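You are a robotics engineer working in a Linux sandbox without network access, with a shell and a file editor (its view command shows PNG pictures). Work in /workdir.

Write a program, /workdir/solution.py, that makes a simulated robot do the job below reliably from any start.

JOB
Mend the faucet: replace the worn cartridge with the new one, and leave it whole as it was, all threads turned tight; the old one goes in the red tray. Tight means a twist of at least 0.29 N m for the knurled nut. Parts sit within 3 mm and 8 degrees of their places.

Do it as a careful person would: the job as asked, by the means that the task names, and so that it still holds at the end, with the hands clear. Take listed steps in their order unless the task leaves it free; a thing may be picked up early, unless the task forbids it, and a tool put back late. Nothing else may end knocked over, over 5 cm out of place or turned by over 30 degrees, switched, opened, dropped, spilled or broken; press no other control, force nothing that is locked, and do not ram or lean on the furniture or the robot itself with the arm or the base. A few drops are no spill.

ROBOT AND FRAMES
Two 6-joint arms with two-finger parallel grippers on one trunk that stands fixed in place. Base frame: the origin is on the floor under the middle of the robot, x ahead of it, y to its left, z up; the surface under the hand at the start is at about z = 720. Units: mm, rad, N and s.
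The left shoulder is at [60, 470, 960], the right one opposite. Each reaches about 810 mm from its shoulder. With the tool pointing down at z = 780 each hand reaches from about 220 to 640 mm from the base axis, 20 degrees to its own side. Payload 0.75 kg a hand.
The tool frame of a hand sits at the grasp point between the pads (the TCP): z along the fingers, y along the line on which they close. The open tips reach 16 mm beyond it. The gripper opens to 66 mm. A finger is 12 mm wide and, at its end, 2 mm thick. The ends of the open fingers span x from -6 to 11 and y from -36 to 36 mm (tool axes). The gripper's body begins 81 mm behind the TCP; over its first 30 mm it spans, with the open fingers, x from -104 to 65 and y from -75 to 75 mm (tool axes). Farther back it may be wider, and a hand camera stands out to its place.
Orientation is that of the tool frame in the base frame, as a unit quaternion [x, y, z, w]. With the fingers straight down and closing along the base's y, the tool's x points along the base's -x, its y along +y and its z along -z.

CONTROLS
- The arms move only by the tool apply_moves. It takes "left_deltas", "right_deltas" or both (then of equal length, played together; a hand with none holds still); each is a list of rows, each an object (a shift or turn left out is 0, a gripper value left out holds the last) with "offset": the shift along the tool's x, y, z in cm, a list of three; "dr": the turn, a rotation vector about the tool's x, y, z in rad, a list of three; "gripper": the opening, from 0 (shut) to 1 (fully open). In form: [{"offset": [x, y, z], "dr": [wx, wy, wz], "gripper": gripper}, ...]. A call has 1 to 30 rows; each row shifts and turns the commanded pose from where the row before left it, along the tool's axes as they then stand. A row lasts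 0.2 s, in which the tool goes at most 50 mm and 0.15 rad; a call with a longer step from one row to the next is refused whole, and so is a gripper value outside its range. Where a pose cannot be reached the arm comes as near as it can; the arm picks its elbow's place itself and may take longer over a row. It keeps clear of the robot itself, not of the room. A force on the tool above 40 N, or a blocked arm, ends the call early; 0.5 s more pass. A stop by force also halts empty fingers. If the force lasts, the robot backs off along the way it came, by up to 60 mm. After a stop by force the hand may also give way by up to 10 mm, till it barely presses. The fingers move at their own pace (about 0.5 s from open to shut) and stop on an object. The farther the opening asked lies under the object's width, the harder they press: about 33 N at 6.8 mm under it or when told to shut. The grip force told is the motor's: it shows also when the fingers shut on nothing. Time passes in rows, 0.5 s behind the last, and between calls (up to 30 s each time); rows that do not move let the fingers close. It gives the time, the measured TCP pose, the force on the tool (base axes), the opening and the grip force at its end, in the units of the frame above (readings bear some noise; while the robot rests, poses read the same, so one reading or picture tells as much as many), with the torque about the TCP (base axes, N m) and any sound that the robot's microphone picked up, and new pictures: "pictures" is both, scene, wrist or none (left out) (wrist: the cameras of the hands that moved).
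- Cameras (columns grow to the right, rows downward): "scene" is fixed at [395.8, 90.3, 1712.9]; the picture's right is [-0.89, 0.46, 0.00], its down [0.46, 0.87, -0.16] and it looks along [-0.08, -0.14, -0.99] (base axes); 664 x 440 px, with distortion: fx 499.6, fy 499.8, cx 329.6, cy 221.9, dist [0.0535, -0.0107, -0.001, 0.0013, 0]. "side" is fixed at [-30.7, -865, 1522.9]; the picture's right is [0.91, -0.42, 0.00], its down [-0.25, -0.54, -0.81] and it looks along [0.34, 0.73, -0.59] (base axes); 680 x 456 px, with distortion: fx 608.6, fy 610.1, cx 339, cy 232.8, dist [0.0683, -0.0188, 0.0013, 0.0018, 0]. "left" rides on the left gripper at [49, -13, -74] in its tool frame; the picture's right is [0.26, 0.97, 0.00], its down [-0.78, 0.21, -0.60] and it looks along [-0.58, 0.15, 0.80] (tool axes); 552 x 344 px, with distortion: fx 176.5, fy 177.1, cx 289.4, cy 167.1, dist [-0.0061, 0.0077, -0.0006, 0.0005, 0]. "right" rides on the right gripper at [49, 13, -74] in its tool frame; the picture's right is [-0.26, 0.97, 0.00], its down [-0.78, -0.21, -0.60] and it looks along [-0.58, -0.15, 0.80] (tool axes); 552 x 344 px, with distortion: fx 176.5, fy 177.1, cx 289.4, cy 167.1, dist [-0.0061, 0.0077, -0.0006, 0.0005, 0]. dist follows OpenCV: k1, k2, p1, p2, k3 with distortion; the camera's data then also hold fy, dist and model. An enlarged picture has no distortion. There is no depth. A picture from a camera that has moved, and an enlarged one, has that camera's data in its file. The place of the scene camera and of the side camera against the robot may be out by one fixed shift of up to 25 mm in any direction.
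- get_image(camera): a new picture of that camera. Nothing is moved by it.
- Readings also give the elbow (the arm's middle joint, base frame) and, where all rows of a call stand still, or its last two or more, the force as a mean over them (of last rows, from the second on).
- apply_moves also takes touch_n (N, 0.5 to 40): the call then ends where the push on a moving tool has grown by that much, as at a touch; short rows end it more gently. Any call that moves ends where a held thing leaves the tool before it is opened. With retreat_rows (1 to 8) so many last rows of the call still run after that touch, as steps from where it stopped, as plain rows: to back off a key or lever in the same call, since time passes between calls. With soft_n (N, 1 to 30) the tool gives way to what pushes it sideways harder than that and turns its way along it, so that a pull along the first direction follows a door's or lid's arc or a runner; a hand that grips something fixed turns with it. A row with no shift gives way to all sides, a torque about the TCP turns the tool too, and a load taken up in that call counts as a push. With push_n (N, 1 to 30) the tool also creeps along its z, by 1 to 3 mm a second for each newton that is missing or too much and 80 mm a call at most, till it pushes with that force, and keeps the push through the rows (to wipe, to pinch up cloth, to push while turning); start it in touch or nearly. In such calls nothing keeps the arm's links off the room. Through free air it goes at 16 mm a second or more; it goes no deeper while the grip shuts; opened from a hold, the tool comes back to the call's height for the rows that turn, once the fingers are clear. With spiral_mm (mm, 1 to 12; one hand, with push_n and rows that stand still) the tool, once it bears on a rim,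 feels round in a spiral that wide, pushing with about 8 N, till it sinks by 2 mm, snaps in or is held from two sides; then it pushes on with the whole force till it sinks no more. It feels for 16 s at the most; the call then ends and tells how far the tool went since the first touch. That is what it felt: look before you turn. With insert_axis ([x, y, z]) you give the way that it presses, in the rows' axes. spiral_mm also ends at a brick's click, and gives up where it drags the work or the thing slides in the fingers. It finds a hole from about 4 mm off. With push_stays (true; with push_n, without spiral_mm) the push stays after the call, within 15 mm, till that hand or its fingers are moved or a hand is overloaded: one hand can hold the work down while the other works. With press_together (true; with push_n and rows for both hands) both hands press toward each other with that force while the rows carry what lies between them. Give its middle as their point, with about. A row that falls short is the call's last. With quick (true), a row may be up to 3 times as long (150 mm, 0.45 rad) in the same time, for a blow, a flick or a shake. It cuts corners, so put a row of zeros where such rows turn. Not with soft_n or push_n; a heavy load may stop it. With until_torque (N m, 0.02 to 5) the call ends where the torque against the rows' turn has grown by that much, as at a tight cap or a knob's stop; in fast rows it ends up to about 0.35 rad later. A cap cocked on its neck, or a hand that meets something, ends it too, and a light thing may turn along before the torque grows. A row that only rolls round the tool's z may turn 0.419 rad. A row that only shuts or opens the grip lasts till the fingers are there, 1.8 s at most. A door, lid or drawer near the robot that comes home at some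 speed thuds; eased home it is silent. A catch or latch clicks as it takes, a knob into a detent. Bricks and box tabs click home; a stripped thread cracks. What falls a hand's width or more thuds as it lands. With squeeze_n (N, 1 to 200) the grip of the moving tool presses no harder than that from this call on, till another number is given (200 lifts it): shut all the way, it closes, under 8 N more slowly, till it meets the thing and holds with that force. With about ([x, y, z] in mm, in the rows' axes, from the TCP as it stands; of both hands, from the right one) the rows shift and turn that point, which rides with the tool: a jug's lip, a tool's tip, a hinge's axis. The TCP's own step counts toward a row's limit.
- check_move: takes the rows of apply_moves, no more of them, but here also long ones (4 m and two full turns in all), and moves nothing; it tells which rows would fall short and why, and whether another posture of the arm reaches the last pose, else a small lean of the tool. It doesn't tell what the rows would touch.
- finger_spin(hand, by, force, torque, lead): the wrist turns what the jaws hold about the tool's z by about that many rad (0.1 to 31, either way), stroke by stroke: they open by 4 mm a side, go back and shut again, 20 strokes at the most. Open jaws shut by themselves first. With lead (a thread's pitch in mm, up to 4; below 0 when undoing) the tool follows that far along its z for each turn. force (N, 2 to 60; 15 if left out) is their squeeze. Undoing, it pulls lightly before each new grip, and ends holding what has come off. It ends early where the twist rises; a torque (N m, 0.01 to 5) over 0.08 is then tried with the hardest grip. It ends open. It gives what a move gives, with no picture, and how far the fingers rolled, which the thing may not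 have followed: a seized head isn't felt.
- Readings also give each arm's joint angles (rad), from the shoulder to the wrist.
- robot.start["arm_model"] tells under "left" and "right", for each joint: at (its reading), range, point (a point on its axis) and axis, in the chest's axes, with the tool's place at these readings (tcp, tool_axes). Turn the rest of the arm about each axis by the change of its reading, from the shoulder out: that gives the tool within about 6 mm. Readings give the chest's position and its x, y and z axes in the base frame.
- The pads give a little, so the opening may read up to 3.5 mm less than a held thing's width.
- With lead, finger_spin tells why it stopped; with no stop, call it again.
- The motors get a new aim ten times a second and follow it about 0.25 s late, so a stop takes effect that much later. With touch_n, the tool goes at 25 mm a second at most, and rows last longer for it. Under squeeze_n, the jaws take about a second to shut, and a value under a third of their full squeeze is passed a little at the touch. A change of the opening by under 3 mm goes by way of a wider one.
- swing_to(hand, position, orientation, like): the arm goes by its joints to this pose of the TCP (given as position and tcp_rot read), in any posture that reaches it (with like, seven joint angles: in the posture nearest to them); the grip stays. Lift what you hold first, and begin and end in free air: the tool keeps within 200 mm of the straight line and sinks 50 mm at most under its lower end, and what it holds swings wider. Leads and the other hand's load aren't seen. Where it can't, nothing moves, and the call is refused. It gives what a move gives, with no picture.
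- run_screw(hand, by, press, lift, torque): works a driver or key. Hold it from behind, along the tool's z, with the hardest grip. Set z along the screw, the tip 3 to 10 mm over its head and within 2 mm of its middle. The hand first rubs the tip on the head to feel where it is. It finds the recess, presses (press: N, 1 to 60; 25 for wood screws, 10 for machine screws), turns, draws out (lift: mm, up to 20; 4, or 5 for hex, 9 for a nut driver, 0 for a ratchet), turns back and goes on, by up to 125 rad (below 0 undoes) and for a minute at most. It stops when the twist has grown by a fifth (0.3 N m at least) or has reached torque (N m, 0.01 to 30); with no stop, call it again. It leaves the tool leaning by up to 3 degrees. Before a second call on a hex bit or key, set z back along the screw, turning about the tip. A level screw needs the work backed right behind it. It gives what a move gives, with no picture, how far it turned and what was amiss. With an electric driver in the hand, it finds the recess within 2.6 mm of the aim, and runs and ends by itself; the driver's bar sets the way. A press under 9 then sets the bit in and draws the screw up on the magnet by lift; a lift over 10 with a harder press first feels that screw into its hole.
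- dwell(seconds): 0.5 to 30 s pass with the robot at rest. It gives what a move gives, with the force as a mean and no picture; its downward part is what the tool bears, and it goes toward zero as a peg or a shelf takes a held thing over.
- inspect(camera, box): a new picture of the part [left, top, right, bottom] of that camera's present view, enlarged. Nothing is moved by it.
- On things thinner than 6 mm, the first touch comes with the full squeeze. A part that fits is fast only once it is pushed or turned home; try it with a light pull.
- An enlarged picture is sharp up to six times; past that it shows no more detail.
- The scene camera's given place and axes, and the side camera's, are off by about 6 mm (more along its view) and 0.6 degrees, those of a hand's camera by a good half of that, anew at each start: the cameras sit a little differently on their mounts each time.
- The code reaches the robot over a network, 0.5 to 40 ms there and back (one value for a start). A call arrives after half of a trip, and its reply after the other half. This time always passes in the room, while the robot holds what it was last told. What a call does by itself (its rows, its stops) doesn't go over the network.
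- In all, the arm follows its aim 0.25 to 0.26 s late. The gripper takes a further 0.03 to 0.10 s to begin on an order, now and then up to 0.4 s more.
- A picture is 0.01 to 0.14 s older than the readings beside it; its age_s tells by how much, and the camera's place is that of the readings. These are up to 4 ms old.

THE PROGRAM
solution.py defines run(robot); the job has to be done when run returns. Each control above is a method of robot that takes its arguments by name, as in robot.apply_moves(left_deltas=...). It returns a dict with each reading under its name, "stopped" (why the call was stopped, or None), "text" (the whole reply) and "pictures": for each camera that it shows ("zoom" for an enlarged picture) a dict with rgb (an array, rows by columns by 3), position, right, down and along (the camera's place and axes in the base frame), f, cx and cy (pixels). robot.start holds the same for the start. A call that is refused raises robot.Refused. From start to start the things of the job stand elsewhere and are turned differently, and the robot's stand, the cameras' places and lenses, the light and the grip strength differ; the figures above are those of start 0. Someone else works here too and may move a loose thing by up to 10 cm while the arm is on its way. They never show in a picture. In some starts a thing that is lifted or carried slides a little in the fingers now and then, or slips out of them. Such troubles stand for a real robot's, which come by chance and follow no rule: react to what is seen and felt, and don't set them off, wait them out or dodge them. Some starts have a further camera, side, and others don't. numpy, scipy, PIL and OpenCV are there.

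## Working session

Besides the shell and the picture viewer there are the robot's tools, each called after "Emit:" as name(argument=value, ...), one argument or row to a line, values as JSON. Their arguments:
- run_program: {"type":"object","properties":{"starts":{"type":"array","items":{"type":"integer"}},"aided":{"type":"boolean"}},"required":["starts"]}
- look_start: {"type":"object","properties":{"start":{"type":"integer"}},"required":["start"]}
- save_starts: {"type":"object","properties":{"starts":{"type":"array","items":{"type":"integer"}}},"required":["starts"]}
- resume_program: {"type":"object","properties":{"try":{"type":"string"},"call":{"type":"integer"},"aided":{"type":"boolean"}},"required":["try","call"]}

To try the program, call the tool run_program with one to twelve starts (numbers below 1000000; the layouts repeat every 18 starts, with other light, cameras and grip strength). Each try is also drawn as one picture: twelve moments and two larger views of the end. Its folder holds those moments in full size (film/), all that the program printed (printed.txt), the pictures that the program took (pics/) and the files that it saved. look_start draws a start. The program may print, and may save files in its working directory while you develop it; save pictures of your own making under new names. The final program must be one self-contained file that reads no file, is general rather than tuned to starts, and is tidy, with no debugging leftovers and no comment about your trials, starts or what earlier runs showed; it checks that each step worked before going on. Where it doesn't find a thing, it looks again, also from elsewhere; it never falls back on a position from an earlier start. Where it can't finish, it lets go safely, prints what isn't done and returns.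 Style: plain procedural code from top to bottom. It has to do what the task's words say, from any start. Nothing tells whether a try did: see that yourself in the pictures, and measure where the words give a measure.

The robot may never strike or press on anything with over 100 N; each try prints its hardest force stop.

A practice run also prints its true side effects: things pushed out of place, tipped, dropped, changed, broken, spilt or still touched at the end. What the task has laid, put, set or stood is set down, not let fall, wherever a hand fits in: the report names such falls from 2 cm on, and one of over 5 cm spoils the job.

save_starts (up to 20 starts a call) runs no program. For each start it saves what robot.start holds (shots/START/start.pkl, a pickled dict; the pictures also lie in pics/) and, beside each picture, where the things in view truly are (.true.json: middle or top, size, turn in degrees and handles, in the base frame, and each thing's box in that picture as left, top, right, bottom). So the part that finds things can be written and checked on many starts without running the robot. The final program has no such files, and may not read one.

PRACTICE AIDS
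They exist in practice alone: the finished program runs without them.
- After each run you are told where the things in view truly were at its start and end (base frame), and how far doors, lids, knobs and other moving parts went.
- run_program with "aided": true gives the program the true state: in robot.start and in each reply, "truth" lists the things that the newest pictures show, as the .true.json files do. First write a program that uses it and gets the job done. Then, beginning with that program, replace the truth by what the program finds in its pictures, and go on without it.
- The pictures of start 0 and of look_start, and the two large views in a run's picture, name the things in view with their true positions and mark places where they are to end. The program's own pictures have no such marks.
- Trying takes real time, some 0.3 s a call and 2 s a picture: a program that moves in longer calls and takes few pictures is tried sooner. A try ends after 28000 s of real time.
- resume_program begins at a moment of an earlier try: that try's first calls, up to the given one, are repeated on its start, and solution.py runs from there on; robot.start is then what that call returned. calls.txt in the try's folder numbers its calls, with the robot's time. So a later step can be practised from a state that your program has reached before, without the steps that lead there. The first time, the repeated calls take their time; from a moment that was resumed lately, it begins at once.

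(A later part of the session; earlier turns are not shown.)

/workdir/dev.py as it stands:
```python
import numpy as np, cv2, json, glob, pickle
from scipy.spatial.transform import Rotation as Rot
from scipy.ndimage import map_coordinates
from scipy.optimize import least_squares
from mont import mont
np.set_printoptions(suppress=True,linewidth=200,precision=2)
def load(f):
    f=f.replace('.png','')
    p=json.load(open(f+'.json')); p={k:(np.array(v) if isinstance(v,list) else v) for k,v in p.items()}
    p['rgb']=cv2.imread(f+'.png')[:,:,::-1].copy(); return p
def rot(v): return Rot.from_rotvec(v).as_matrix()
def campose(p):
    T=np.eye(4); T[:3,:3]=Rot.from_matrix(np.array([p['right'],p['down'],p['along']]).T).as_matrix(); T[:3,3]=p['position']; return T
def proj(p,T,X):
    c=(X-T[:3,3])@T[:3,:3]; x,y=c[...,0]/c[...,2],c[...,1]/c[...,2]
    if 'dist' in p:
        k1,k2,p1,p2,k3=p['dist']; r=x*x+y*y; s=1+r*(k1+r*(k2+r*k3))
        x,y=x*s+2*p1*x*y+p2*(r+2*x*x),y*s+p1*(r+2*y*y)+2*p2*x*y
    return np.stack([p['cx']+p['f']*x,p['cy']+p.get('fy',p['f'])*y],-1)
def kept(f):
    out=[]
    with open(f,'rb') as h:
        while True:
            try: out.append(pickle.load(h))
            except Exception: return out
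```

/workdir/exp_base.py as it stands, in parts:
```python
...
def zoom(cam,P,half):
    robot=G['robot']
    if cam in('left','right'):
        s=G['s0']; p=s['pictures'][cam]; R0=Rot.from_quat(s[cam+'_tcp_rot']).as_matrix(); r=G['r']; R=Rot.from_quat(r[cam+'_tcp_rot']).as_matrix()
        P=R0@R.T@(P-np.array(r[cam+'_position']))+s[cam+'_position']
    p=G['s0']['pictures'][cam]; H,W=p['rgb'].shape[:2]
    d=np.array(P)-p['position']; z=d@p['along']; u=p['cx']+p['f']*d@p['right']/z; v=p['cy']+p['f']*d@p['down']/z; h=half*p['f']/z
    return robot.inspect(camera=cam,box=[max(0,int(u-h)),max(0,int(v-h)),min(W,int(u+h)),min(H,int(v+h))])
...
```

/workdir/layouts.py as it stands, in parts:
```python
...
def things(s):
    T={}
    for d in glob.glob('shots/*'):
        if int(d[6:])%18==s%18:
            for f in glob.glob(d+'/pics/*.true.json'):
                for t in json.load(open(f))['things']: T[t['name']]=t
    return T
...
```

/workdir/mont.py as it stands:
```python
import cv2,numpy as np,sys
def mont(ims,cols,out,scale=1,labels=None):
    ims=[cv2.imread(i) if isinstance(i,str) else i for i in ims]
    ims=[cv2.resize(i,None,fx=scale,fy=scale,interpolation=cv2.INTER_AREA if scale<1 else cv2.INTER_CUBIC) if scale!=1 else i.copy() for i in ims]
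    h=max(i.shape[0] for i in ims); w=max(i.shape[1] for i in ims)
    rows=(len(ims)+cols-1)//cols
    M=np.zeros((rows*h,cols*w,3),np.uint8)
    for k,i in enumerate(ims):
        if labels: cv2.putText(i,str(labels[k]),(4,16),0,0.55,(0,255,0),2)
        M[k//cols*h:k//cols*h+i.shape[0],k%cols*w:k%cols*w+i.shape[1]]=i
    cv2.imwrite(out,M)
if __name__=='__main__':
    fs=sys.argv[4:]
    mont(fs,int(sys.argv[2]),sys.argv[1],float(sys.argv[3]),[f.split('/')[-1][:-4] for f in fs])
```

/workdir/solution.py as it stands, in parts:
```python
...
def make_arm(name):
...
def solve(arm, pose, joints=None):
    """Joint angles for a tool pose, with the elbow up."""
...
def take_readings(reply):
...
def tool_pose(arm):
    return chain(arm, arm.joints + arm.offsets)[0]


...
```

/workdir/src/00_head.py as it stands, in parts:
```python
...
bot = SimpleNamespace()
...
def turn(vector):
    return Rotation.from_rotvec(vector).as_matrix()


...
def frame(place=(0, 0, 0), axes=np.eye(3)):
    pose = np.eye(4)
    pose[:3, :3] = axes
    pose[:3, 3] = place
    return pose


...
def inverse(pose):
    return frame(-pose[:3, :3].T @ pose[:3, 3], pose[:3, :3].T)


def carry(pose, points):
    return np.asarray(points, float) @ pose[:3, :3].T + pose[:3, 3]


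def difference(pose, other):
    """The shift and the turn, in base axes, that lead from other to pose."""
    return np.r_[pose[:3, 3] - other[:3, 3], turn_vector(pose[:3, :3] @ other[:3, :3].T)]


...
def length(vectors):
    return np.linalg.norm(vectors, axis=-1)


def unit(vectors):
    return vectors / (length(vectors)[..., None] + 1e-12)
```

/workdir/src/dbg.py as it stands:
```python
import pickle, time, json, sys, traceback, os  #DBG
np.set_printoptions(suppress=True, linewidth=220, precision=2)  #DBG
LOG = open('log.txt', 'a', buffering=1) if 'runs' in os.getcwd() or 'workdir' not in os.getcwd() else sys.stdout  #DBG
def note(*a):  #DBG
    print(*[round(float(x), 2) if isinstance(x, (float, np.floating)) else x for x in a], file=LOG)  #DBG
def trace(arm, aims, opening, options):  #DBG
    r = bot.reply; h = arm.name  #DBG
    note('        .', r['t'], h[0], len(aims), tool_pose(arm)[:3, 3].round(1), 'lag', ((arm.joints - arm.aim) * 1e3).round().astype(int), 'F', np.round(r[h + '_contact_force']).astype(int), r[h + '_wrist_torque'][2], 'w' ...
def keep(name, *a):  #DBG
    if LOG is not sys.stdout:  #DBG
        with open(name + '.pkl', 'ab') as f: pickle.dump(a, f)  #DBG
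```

View /workdir/v/a.png

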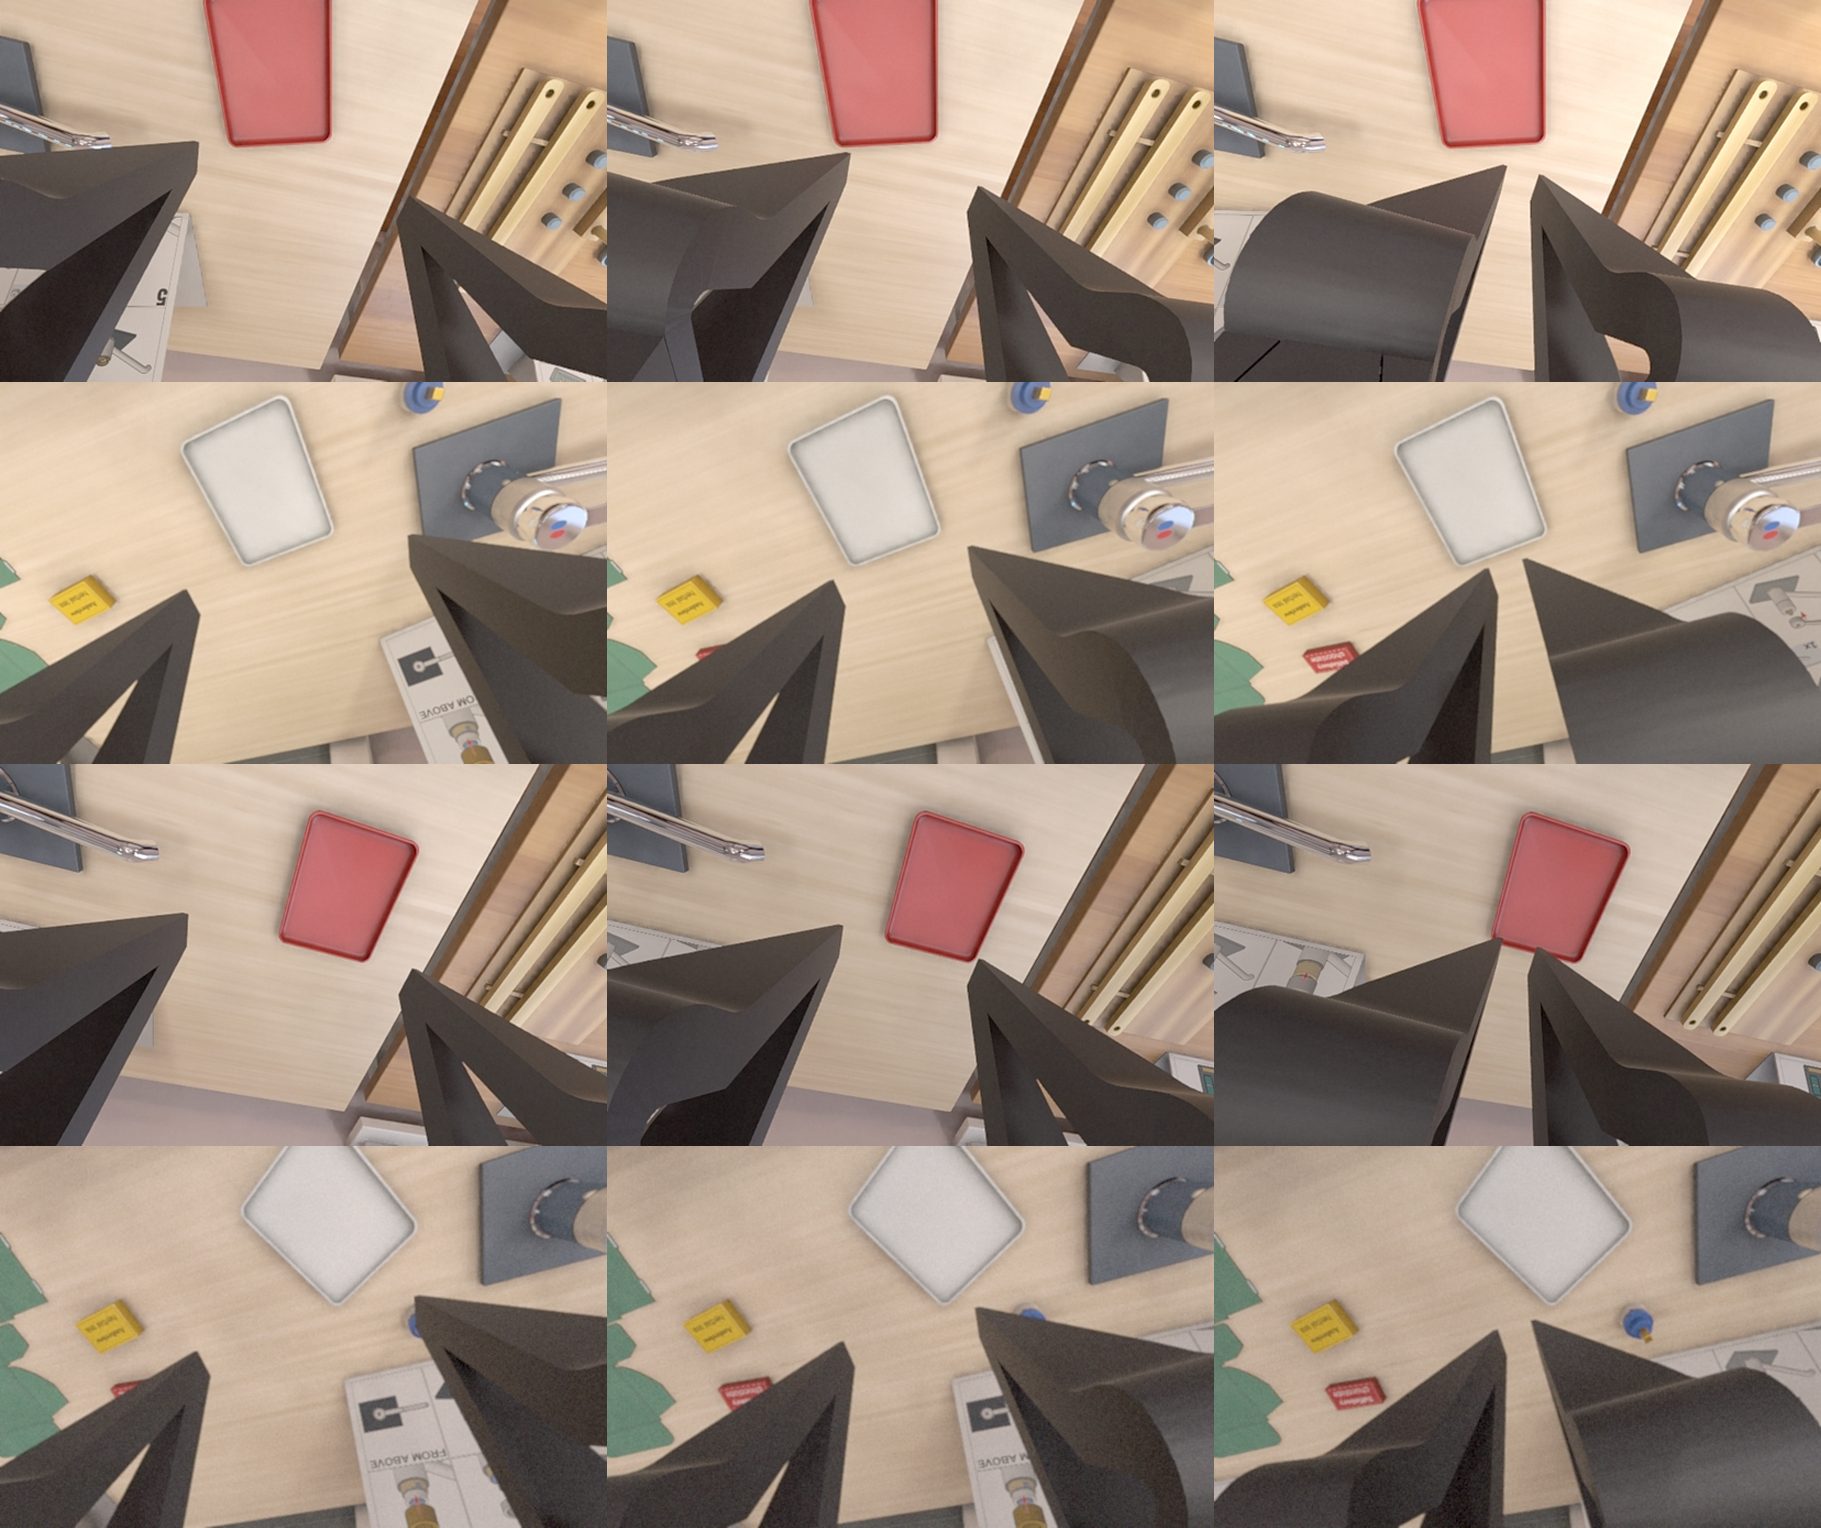

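```bash
cd /workdir && cat > src/30_vision.py <<'E'
# ------------------------------------------------ fitting shapes to pictures

def make_view(picture, arm):
    """A picture with the best known poses of the camera and the fingers that go with it."""
    tool = tool_pose(arm)
    return SimpleNamespace(
        image=np.asarray(picture['rgb'], np.float32), focal=picture['f'], arm=arm, joints=arm.joints,
        centre=np.array([picture['cx'], picture['cy']]), tool=tool, pose=tool @ arm.mount,
        screens=[(fingers(arm.width, 1.2), tool)], maps=None)


def camera_pose(picture):
    axes = np.array([picture['right'], picture['down'], picture['along']]).T
    return frame(picture['position'], Rotation.from_matrix(axes).as_matrix())


def project(view, points):
    seen = carry(inverse(view.pose), points)
    return view.centre + view.focal * seen[..., :2] / np.maximum(seen[..., 2:], 1.0)


def within(view, pixels, border=3):
    size = np.array(view.image.shape[1::-1])
    return ((pixels >= border) & (pixels <= size - 1 - border)).all(-1)


def sample(image, pixels):
    pixels = pixels.astype(np.float32)
    return cv2.remap(image, pixels[..., 0], pixels[..., 1], cv2.INTER_LINEAR, borderMode=cv2.BORDER_REPLICATE)


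def hidden(points, eye, screens):
    """Which points have a solid piece of these posed shapes between them and the eye."""
    result = np.zeros(len(points), bool)
    for shape, pose in screens:
        start = carry(inverse(pose), points)
        ray = carry(inverse(pose), eye) - start
        for faces in [part.faces for part in shape if part.faces is not None]:
            rate = ray @ faces[:, :3].T + 1e-9
            crossing = -(start @ faces[:, :3].T + faces[:, 3] + 0.25) / rate
            enters = np.where(rate < 0, crossing, 0).max(1)
            leaves = np.where(rate > 0, crossing, 1).min(1)
            result |= enters < leaves
    return result


def outline(view, shape, pose, screens=(), spacing=4.0):
    """Visible points on the pieces' outlines, with their outward normals in the picture."""
    points, normals, owners = [np.zeros((0, 3))], [np.zeros((0, 2))], []
    for index, part in enumerate(shape):
        if part.look is None:
            continue
        pixels = project(view, carry(pose, part.corners)).clip(-2000, 2500)
        loop = cv2.convexHull(pixels.astype(np.float32), returnPoints=False)[:, 0]
        loop = np.r_[loop, loop[0]]
        sides = np.diff(pixels[loop], axis=0)
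        run = np.r_[0, np.cumsum(length(sides))]
        marks = np.arange(spacing / 2, run[-1], spacing)
        side = np.searchsorted(run, marks) - 1
        share = ((marks - run[side]) / length(sides)[side])[:, None]
        points.append(part.corners[loop[side]] * (1 - share) + part.corners[loop[side + 1]] * share)
        normals.append(unit(sides[side])[:, ::-1] * [1, -1])
        owners += [index] * len(marks)
    points, normals, owners = np.concatenate(points), np.concatenate(normals), np.array(owners, int)
    placed = carry(pose, points)
    seen = within(view, project(view, placed))
    seen[seen] = ~hidden(placed[seen], view.pose[:3, 3], [(shape, pose), *view.screens, *screens])
    looks = np.array([part.look or 0 for part in shape])[owners[seen]]
    return SimpleNamespace(points=points[seen], normals=normals[seen], looks=looks, owners=owners[seen])


def edge_strength(slope, brightness):
    """From 0 to 1: how clear an edge this change of colour per pixel is."""
    grey = slope.mean(-1)
    size = np.sqrt(grey ** 2 + 1.5 * ((slope - grey[..., None]) ** 2).sum(-1)) / np.sqrt(brightness + 25)
    return size ** 2 / (size ** 2 + 0.3 ** 2)


def edge_maps(view):
    """Blurred edge strength by look, direction, row and column, at half size."""
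    if view.maps is None:
        small = cv2.pyrDown(view.image)
        brightness = cv2.blur(small.mean(-1), (5, 5))
        across, down = [cv2.Sobel(small, -1, *order, scale=0.1) for order in ((1, 0), (0, 1))]
        view.maps = np.zeros((len(CONTRASTS), 16) + brightness.shape, np.float32)
        for index in range(8):
            slope = across * np.float32(np.cos(index * np.pi / 8)) + down * np.float32(np.sin(index * np.pi / 8))
            aligned = (slope ** 2).sum(-1) / ((across ** 2 + down ** 2).sum(-1) + 1e-3)
            strength = edge_strength(slope, brightness) * aligned ** 3
            for look, contrast in enumerate(CONTRASTS):
                for half, sign in enumerate((1, -1)):
                    fitting = strength * (sign * (slope @ contrast) <= 0)
                    view.maps[look, index + 8 * half] = cv2.GaussianBlur(fitting, (0, 0), 0.9)
    return view.maps


def scan(view, shape, pose, shifts, screens=()):
    """How well the shape's outline meets edges at each of these shifts from the pose."""
    edge = outline(view, shape, pose, screens, 5.0)
    pick = slice(None, None, len(edge.points) // 160 + 1)
    pixels = project(view, carry(pose, edge.points[pick]) + shifts[:, None])
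    inside = within(view, pixels)
    cells = np.rint(pixels * inside[..., None] / 2).astype(int)
    directions = np.rint(np.arctan2(*edge.normals[pick].T[::-1]) * 8 / np.pi).astype(int) % 16
    found = edge_maps(view)[edge.looks[pick], directions, cells[..., 1], cells[..., 0]]
    return (found * inside).sum(1) / (inside.shape[1] + 10)


def find_edges(view, edge, pose, reach):
    """The edge pixels within reach of the outline, along its normals, and their strengths."""
    pixels = project(view, carry(pose, edge.points))
    steps = np.arange(-reach - 3, reach + 3.1, 0.5)
    lines = pixels[:, None] + steps[:, None] * edge.normals[:, None]
    along = edge.normals[:, None, ::-1] * [1, -1]
    colours = sum(sample(view.image, lines + along * shift) for shift in (-1.3, 0, 1.3)) / 3
    slope = 2 * ndimage.gaussian_filter1d(colours, 1.6, axis=1, order=1)
    strength = edge_strength(slope, colours.mean((1, 2))[:, None])
    before, here, after = strength[:, :-2], strength[:, 1:-1], strength[:, 2:]
    fitting = (slope[:, 1:-1] * CONTRASTS[edge.looks][:, None]).sum(-1) <= 0
    peaks = here * ((here >= before) & (here > after) & fitting & (np.abs(steps[1:-1]) <= reach))
    best = np.arange(len(pixels)), (peaks * np.exp(-0.7 * (steps[1:-1] / reach) ** 2)).argmax(1)
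    bend = np.minimum(before[best] - 2 * here[best] + after[best], -1e-9)
    offset = steps[1:-1][best[1]] + 0.25 * np.clip((before[best] - after[best]) / bend, -1, 1)
    return pixels + offset[:, None] * edge.normals, peaks[best]


def refine(view, shape, pose, prior, doubt, screens=(), reaches=(7, 5, 3, 2)):
    """Fit a pose to the edges. doubt: how far it may shift and turn from prior, in prior's axes."""
    axes = np.kron(np.eye(2), prior[:3, :3].T) / np.asarray(doubt)[:, None]
    for reach in reaches:
        edge = outline(view, shape, pose, screens)
        if len(edge.points) < 12:
            return SimpleNamespace(pose=pose, quality=0.0)
        targets, strength = find_edges(view, edge, pose, reach)
        for _ in range(4):
            placed = carry(pose, edge.points)
            seen = carry(inverse(view.pose), placed)
            miss = ((targets - project(view, placed)) * edge.normals).sum(1)
            plane = np.c_[edge.normals, -(edge.normals * seen[:, :2]).sum(1) / seen[:, 2]]
            plane = view.focal / seen[:, 2:] * plane @ view.pose[:3, :3].T
            rates = np.c_[plane, np.cross(placed - pose[:3, 3], plane)]
            weight = strength / (1 + (miss / (0.25 * reach)) ** 2)
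            certainty = rates.T * weight @ rates
            step = np.linalg.solve(certainty + axes.T @ axes,
                                   rates.T * weight @ miss + axes.T @ axes @ difference(prior, pose))
            pose = frame(pose[:3, 3] + step[:3], turn(step[3:]) @ pose[:3, :3])
    hits = np.minimum(1, 2 * strength) * np.exp(-0.5 * miss ** 2)
    return SimpleNamespace(pose=pose, quality=hits.sum() / (len(hits) + 5), certainty=certainty, edge=edge,
                           targets=targets, strength=strength, miss=miss,  #DBG
                           hits=hits)


def grid(spans, step):
    """Shifts that fill a box of these half sizes."""
    lines = [np.arange(-(span // step), span // step + 1) * step for span in spans]
    return np.stack(np.meshgrid(*lines), -1).reshape(-1, len(spans))


def fit(view, shape, guesses, spans, doubt, screens=(), tries=3):
    """Search around the guessed poses, refine the likeliest places and return the best fit."""
    step = max(0.8, 3.0 * length(guesses[0][:3, 3] - view.pose[:3, 3]) / view.focal)
    shifts = grid(spans, step)
    scores = np.array([scan(view, shape, guess, shifts, screens) for guess in guesses])
    results = []
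    for _ in range(tries):
        index, cell = np.unravel_index(scores.argmax(), scores.shape)
        if scores[index, cell] < 0:
            break
        scores[index, length(shifts - shifts[cell]) < 3.1 * step] = -1
        results.append(refine(view, shape, frame(shifts[cell]) @ guesses[index], guesses[index], doubt, screens))
    return max(results, key=lambda result: result.quality)


E
cat > src/20_shapes.py <<'E'
# ------------------------------------------------------------------- shapes
# A shape is a list of convex pieces. A piece's look tells how its colour differs
# from what lies outside its outline; a piece with no look only hides things.

ANY, DARK, BLUE, RED = range(4)
CONTRASTS = np.array([[0, 0, 0], [-1, -1, -1], [-1, 0, 1], [1, -1, 0]], np.float32)


def piece(corners, look=ANY):
    corners = np.array(corners, float)
    faces = None
    if np.ptp(corners[:, 2]) > 0:
        faces = np.unique(ConvexHull(corners).equations.round(4), axis=0)
    return SimpleNamespace(corners=corners, faces=faces, look=look)


def round_piece(profile, look=ANY, middle=(0, 0)):
    """A body of revolution from (radius, height) pairs; one pair makes a disc."""
    angles = np.arange(48) * np.pi / 24
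    return piece([(middle[0] + radius * np.cos(angle), middle[1] + radius * np.sin(angle), height)
                  for radius, height in profile for angle in angles], look)


def block(xs, ys, zs, look=ANY):
    return piece([(x, y, z) for x in xs for y in ys for z in zs], look)


def fingers(width, margin=0.0, P=(4., .3, 1.5, .25)):
    """Both fingers in the tool frame."""
    shape = []
    for side in (-1, 1):
        shape.append(piece([(sign * (P[0] + margin + P[1] * back), side * (width / 2 + out), 16 - back)
                            for back in (-margin, 38) for sign in (-1, 1)
                            for out in (-margin / 2, P[2] + margin + P[3] * back)], DARK))
    return shape


E
sed -i 's/^from scipy.spatial.transform/from scipy.spatial import ConvexHull\nfrom scipy.spatial.transform/' src/00_head.py
cat > build.py <<'E'
import glob,sys,re
fs=sorted(glob.glob('/workdir/src/[0-9]*.py'))
def source(debug=True):
    t=[open(f).read() for f in fs]
    if debug: t.insert(1,open('/workdir/src/dbg.py').read())
    t=''.join(t)
    if not debug: t=''.join(l for l in t.splitlines(True) if '#DBG' not in l)
    return t
if __name__=='__main__':
    t=source('final' not in sys.argv)
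    for a in sys.argv[1:]:
        if a.endswith('.py'): t+=open(a).read()
    open('/workdir/solution.py','w').write(t.rstrip('\n')+'\n'); compile(t,'s','exec')
E
cat > lab.py <<'E'
from dev import *
import build
exec(compile(build.source(),'SRC','exec'))
open('/workdir/v/SRC.py','w').write(build.source())
def setup(s):
    st=s if isinstance(s,dict) else pickle.load(open(f'/workdir/shots/{s}/start.pkl','rb'))
    bot.reply=st; bot.arms=[make_arm(n) for n in('left','right')]; take_readings(st)
    for a in bot.arms: a.mount=a.nominal=inverse(a.read)@camera_pose(st['pictures'][a.name])
    return {a.name:a for a in bot.arms}
def viewof(p,a,w=66):
    a.joints=solve(a,camera_pose(p)@inverse(a.nominal)); a.width=w; return make_view(p,a)
def overlay(v,items,scale=2,gamma=.7,crop=False):
    im=cv2.resize((255*(v.image[:,:,::-1]/255)**gamma).astype(np.uint8),None,fx=scale,fy=scale,interpolation=cv2.INTER_CUBIC)
    A=[]
    for it in items:
        if isinstance(it,tuple): e=outline(v,it[0],it[1]); pose=it[1]; hits=np.zeros(len(e.points))-1
        elif it.quality==0: continue
        else: e,pose,hits=it.edge,it.pose,it.hits
        U=(project(v,carry(pose,e.points))+.5)*scale-.5; A+=list(U)
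        for u,h in zip(U,hits): cv2.circle(im,tuple((u*8).round().astype(int)),9,(255,255,0) if h<0 else (0,255,0) if h>.5 else (0,0,255),-1,cv2.LINE_AA,3)
    if crop and A:
        a=np.maximum(np.min(A,0)-20,0).astype(int); b=(np.max(A,0)+20).astype(int); im=im[a[1]:b[1],a[0]:b[0]]
    return im
E
cat > c1.py <<'E'
from lab import *
G=[]
for s in(0,1,5,9,11,16):
    A=setup(s)
    for h in A:
        G.append([(viewof(x[2],A[h],x[5]),x[5]) for x in kept(f'runs/016_start{s}/shots.pkl') if x[0]=='fingers' and x[1]==h])
P=np.array([4.,.3,1.5,.25]); X=np.zeros((len(G),6))
def sh(w,P): return fingers(w,0,P)+[block((-40,40),(-90,90),(-60,-15),None)]
for g in G:
    for v,w in g: v.screens=[]
ims=[]
for k,g in enumerate(G):
    v,w=g[1]; r=fit(v,fingers(w,0,P),[v.tool],(7,7,7),[4,4,4,.006,.006,.006]); X[k,:3]=(inverse(v.tool)@r.pose)[:3,3]; print(r.quality,X[k]); ims.append(overlay(v,[r],1))
mont(ims,3,'v/a.png')
E
python3 c1.py
```

```text
0.3483507669909855 [ 3.43 -1.87  1.68  0.    0.    0.  ]
0.37031264757975096 [ 3.79  0.25 -2.5   0.    0.    0.  ]
0.3851310552424268 [ 5.37 -3.29  4.66  0.    0.    0.  ]
0.3024337838899996 [ 3.41 -1.49 -3.53  0.    0.    0.  ]
0.413665371393428 [-2.35 -2.29  1.67  0.    0.    0.  ]
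0.4243501412655902 [1.7  1.   2.22 0.   0.   0.  ]
0.39350899646320825 [ 4.25 -2.31 -1.31  0.    0.    0.  ]
0.4119738513099809 [ 0.95  2.59 -0.04  0.    0.    0.  ]
0.319063762242274 [ 6.71 -0.08  1.92  0.    0.    0.  ]
0.34121528855742184 [ 5.1  -3.33  0.4   0.    0.    0.  ]
0.3829336369351927 [ 2.04  4.81 -0.28  0.    0.    0.  ]
0.3374863677903035 [ 2.75 -1.66  2.12  0.    0.    0.  ]
```

View /workdir/v/a.png

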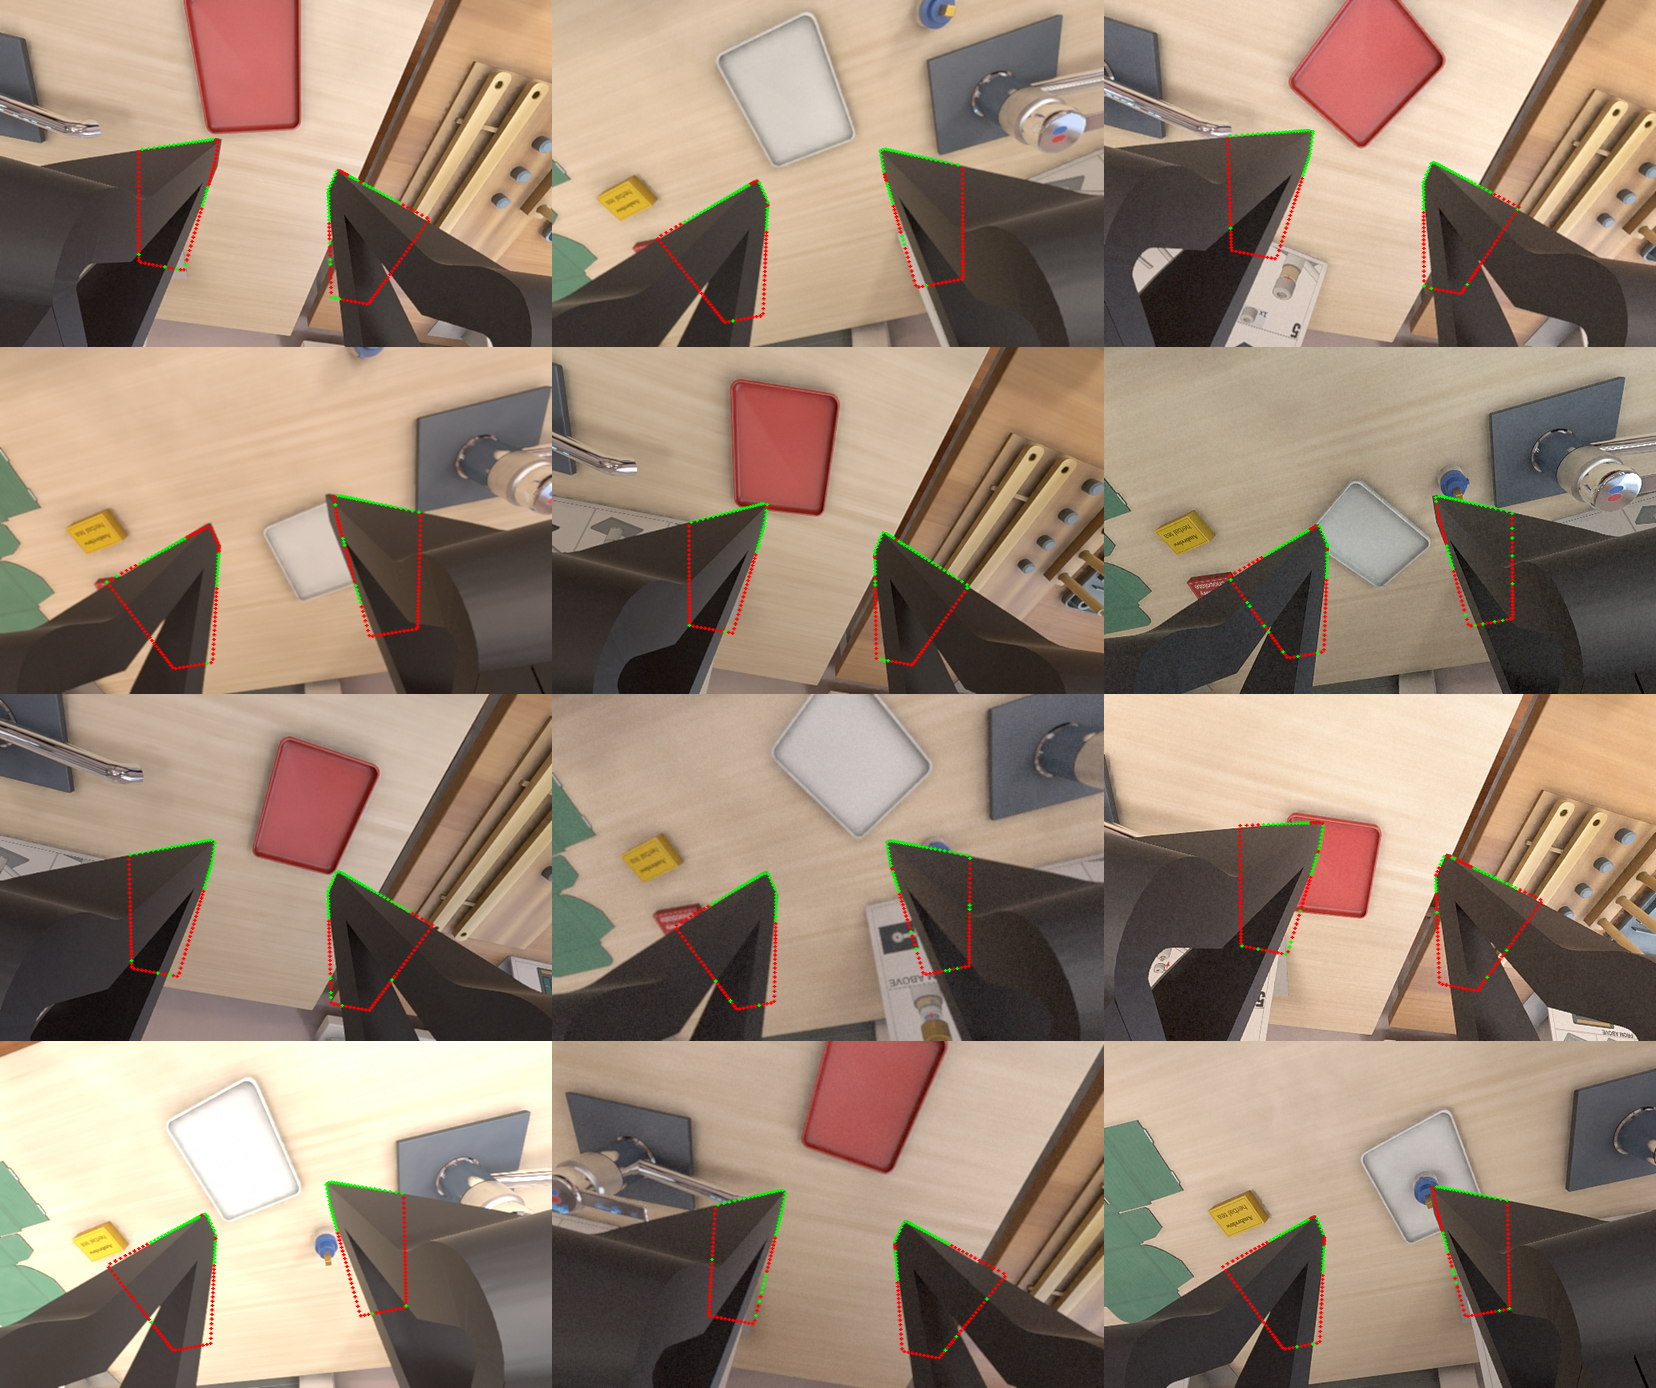

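```bash
cd /workdir && cat >> lab.py <<'E'
def hulldist(v,shape,pose,owners,targets):
    out=np.zeros(len(owners))
    for i in np.unique(owners):
        px=project(v,carry(pose,shape[i].corners)).clip(-2000,2500); loop=cv2.convexHull(px.astype(np.float32),returnPoints=False)[:,0]
        a=px[loop]; d=np.roll(a,-1,0)-a; ok=length(d)>.02; n=unit(d)[:,::-1]*[1,-1]; k=owners==i
        out[k]=(targets[k]@n[ok].T-(a*n).sum(1)[ok]).max(1)
    return out
def calibrate(groups,P,sig,reaches,verbose=True):
    """groups: list of dict(x=6vec, doubt, obs=[(view, shapefn(P), base, screensfn or None)]); P dict"""
    K=list(sig); P0=dict(P); ex=lambda x:frame(x[:3],turn(x[3:]))
    for reach in reaches:
        H=np.diag([1/sig[k]**2 for k in K]); b=H@np.array([P0[k]-P[k] for k in K]); back=[]; cache={}
        def S(fn,k):
            if (fn,k) not in cache: cache[fn,k]=fn({**P,k:P[k]+sig[k]*.01} if k else P)
            return cache[fn,k]
        for g in groups:
            Js=[];rs=[]; g['res']=[]
            for v,fn,base in g['obs']:
                sh=S(fn,None); pose=base@ex(g['x']); e=outline(v,sh,pose,g.get('screens',())); t,st=find_edges(v,e,pose,reach)
                r=hulldist(v,sh,pose,e.owners,t); w=np.sqrt(st/(1+(r/(.3*reach))**2))
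                J=[(hulldist(v,sh,base@ex(g['x']+d),e.owners,t)-r)/d.sum() for d in np.diag([.01]*3+[1e-4]*3)]
                for k in K:
                    s2=S(fn,k); ch=np.isin(e.owners,[i for i in range(len(sh)) if not np.array_equal(sh[i].corners,s2[i].corners)]); c=np.zeros(len(r))
                    if ch.any(): c[ch]=(hulldist(v,s2,pose,e.owners[ch],t[ch])-r[ch])/(sig[k]*.01)
                    J.append(c)
                Js.append(np.array(J).T*w[:,None]); rs.append(r*w); hits=np.minimum(1,2*st)*np.exp(-.5*r**2)
                g['res'].append(SimpleNamespace(pose=pose,edge=e,hits=hits,quality=hits.mean(),miss=r,strength=st))
            J=np.concatenate(Js); r=np.concatenate(rs); A=J[:,:6];B=J[:,6:]; W=np.diag(1/np.array(g['doubt'],float)**2)
            Ai=np.linalg.inv(A.T@A+W); C=A.T@B; ga=-A.T@r-W@g['x']
            H+=B.T@B-C.T@Ai@C; b+=-B.T@r-C.T@Ai@ga; back.append((Ai,C,ga))
        d=np.linalg.solve(H,b)
        for g,(Ai,C,ga) in zip(groups,back): g['x']=g['x']+Ai@(ga-C@d)
        for k,x in zip(K,d): P[k]+=x
        if verbose: print(reach,round(np.mean([r.quality for g in groups for r in g['res']]),3),end=' | ',flush=True)
    sd=np.sqrt(np.diag(np.linalg.inv(H))); print('\n',', '.join(f'{k}={P[k]:.2f}({s:.2f})' for k,s in zip(K,sd))); return P
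E
cat > c1.py <<'E'
from lab import *
import functools
@functools.cache
def fn(w):
    def f(P):
        return [piece([(x,side*(w/2+o),P['z']-b) for b in(0,38) for x in(P['x0']-P['s0']*b,P['x1']+P['s1']*b) for o in(P['g'],P['t']+P['ty']*b)],DARK) for side in(-1,1)]+[block((-20,26),(-90,90),(-30,-19),None)]
    return f
G=[];D=[2,2,2,.004,.004,.004]
P=dict(z=16,x0=-3,s0=.15,x1=5,s1=.3,t=1.5,ty=.25,g=0)
for s in sorted(int(d[6:]) for d in glob.glob('shots/*')):
    A=setup(s)
    for h in A:
        o=[(viewof(x[2],A[h],x[5]),round(x[5])) for x in kept(f'runs/016_start{s}/shots.pkl') if x[0]=='fingers' and x[1]==h] if s in(0,1,5,9,11,16) else [(viewof(bot.reply['pictures'][h],A[h]),66)]
        for v,w in o: v.screens=[]
        v,w=o[0]; r=fit(v,fn(w)(P),[v.tool],(7,7,7),D,tries=1)
        G.append(dict(x=np.r_[(inverse(v.tool)@r.pose)[:3,3],0,0,0],doubt=D,obs=[(v,fn(w),v.tool) for v,w in o]))
P=calibrate(G,P,dict(z=.3,x0=3,s0=.3,x1=3,s1=.3,t=1,ty=.2,g=.3),[6,6,4,4,3,2,2,2])
X=np.array([g['x'] for g in G]); print(X.mean(0),X.std(0)*[1,1,1,57,57,57],abs(X).max(0)); print(P)
mont([overlay(g['obs'][1][0],[g['res'][1]],1) for g in G if len(g['obs'])>1][:6],3,'v/a.png')
E
time python3 c1.py
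```

```text
Traceback (most recent call last):
  File "/workdir/c1.py", line 17, in <module>
    P=calibrate(G,P,dict(z=.3,x0=3,s0=.3,x1=3,s1=.3,t=1,ty=.2,g=.3),[6,6,4,4,3,2,2,2])
  File "/workdir/lab.py", line 42, in calibrate
    sh=S(fn,None); pose=base@ex(g['x']); e=outline(v,sh,pose,g.get('screens',())); t,st=find_edges(v,e,pose,reach)
                                                                                        ~~~~~~~~~~^^^^^^^^^^^^^^^^
  File "SRC", line 391, in find_edges
  File "SRC", line 391, in <genexpr>
  File "SRC", line 305, in sample
cv2.error: OpenCV(4.12.0) /io/opencv/modules/imgproc/src/imgwarp.cpp:1703: error: (-215:Assertion failed) !_map1.empty() in function 'remap'


real	0m7.123s
user	0m5.502s
sys	0m1.708s
```

View /workdir/v/a.png

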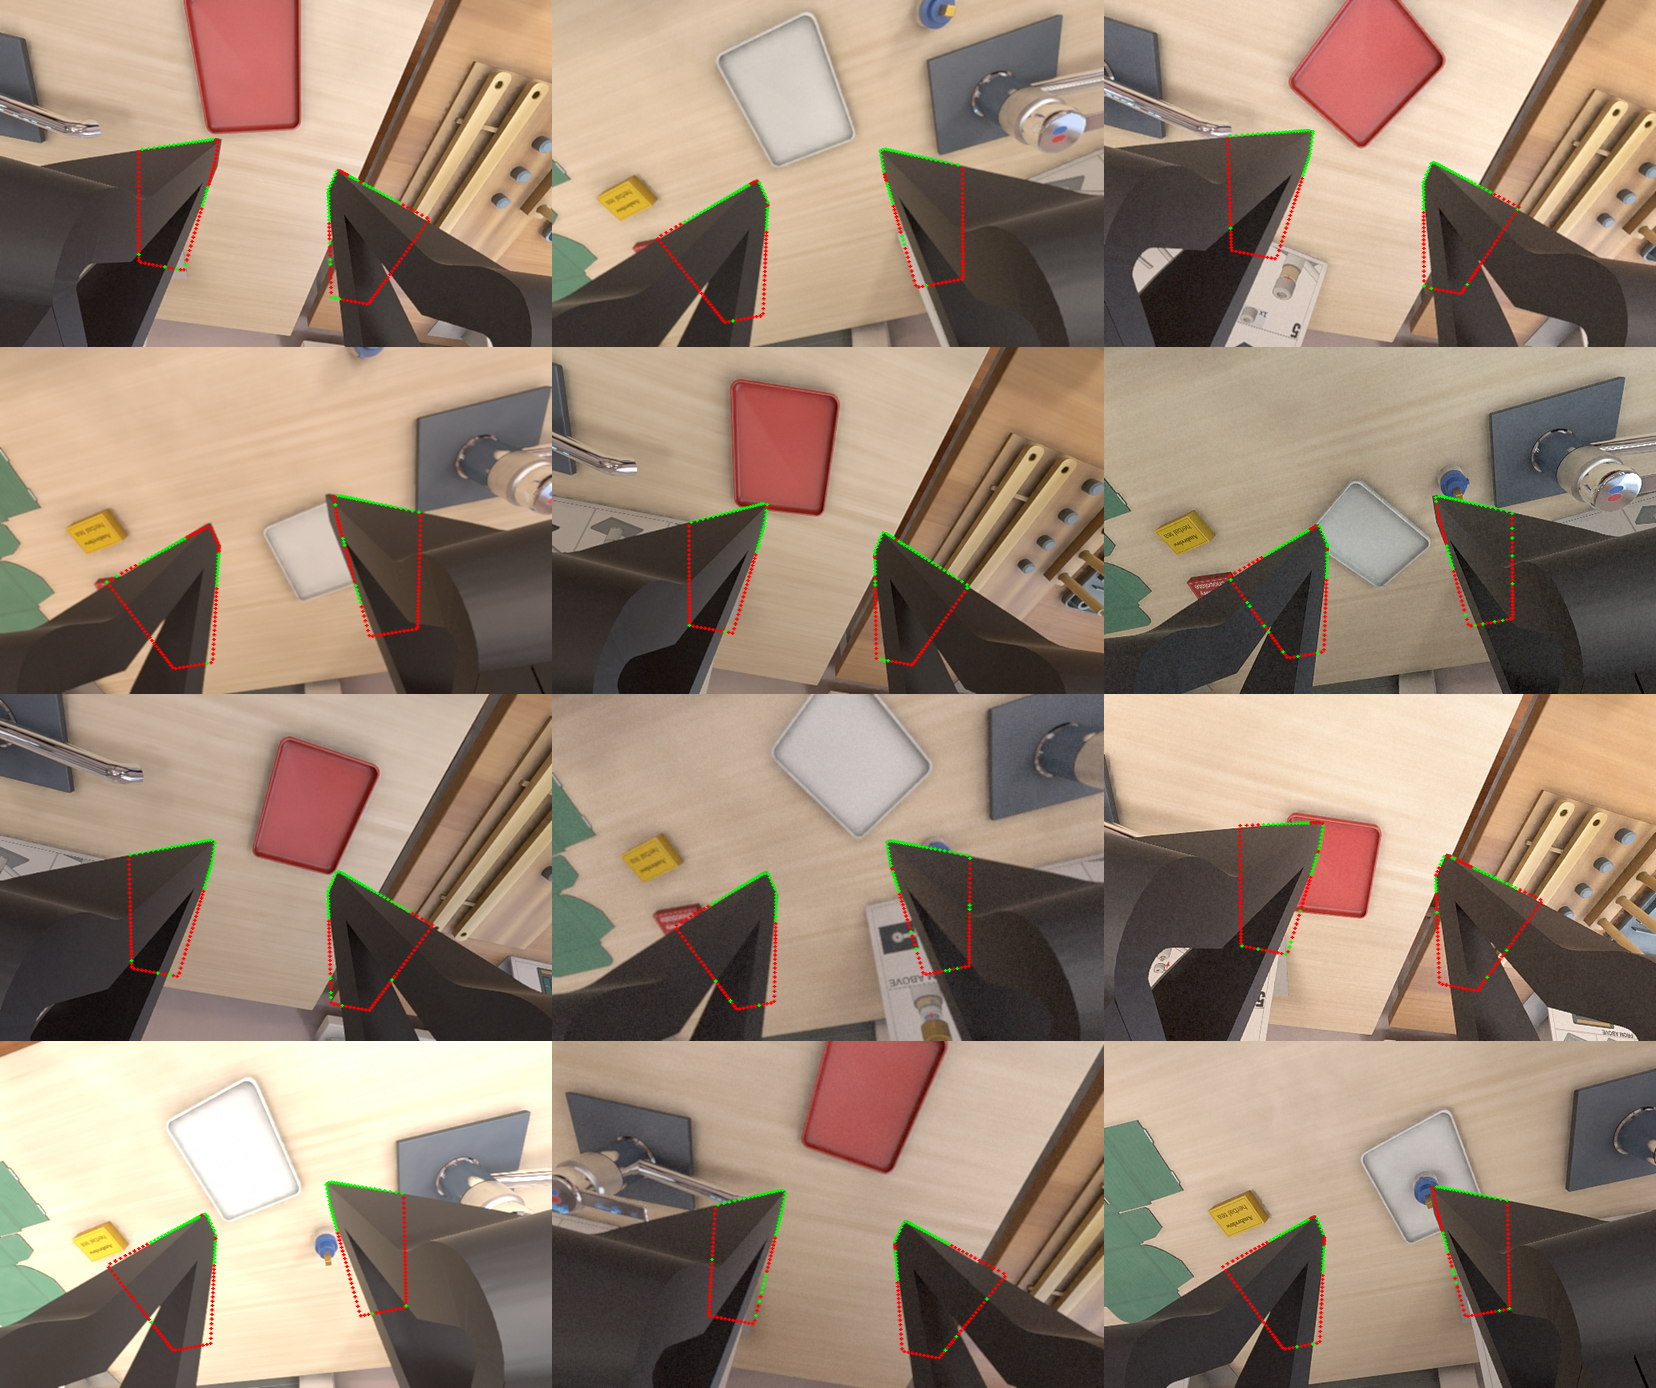

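```bash
cd /workdir && sed -i "s/block((-20,26),(-90,90),(-30,-19),None)/block((-20,P['x1']+38*P['s1']+1),(-90,90),(P['z']-39,P['z']-37),None)/" c1.py && time python3 c1.py
```

```text
6 0.624 | 6 0.846 | 4 0.927 | 4 0.932 | 3 0.934 | 2 0.934 | 2 0.933 | 2 0.932 | 
 z=16.67(0.20), x0=-1.89(0.25), s0=0.16(0.03), x1=7.95(0.23), s1=0.20(0.00), t=1.68(0.08), ty=0.44(0.00), g=-0.02(0.03)
[ 0.02 -0.25  0.39  0.   -0.   -0.  ] [2.66 2.41 2.82 0.1  0.09 0.15] [7.34 6.33 6.04 0.   0.01 0.01]
{'z': np.float64(16.670950948881654), 'x0': np.float64(-1.8854792374739424), 's0': np.float64(0.16208089613267676), 'x1': np.float64(7.954623581565007), 's1': np.float64(0.20037151768312833), 't': np.float64(1.6800292387854108), 'ty': np.float64(0.43547637396761146), 'g': np.float64(-0.018571759454314583)}
real	0m11.501s
user	0m10.497s
sys	0m1.230s
```

```bash
cd /workdir && python3 - <<'E'
from dev import *
fs=[]
for d in ('002_start8','003_start0','006_start0','009_start0','010_start0','012_start0'):
    for f in sorted(glob.glob('runs/'+d+'/pics/*zoom.png')):
        p=json.load(open(f[:-4]+'.json'))
        if p['position'][2]>1300 and p['position'][1]<-500: fs.append(f)
print(len(fs))
fs=fs[::2][:18]
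ims=[cv2.imread(f) for f in fs]; ims=[cv2.resize(i[:,(i.shape[1]-i.shape[0]*3//4)//2:][:,:i.shape[0]*3//4],(300,400),interpolation=cv2.INTER_AREA) for i in ims]
mont(ims,6,'v/a.png',1,[f[5:8]+'/'+f[-12:-9] for f in fs])
E
```

```text
21
```

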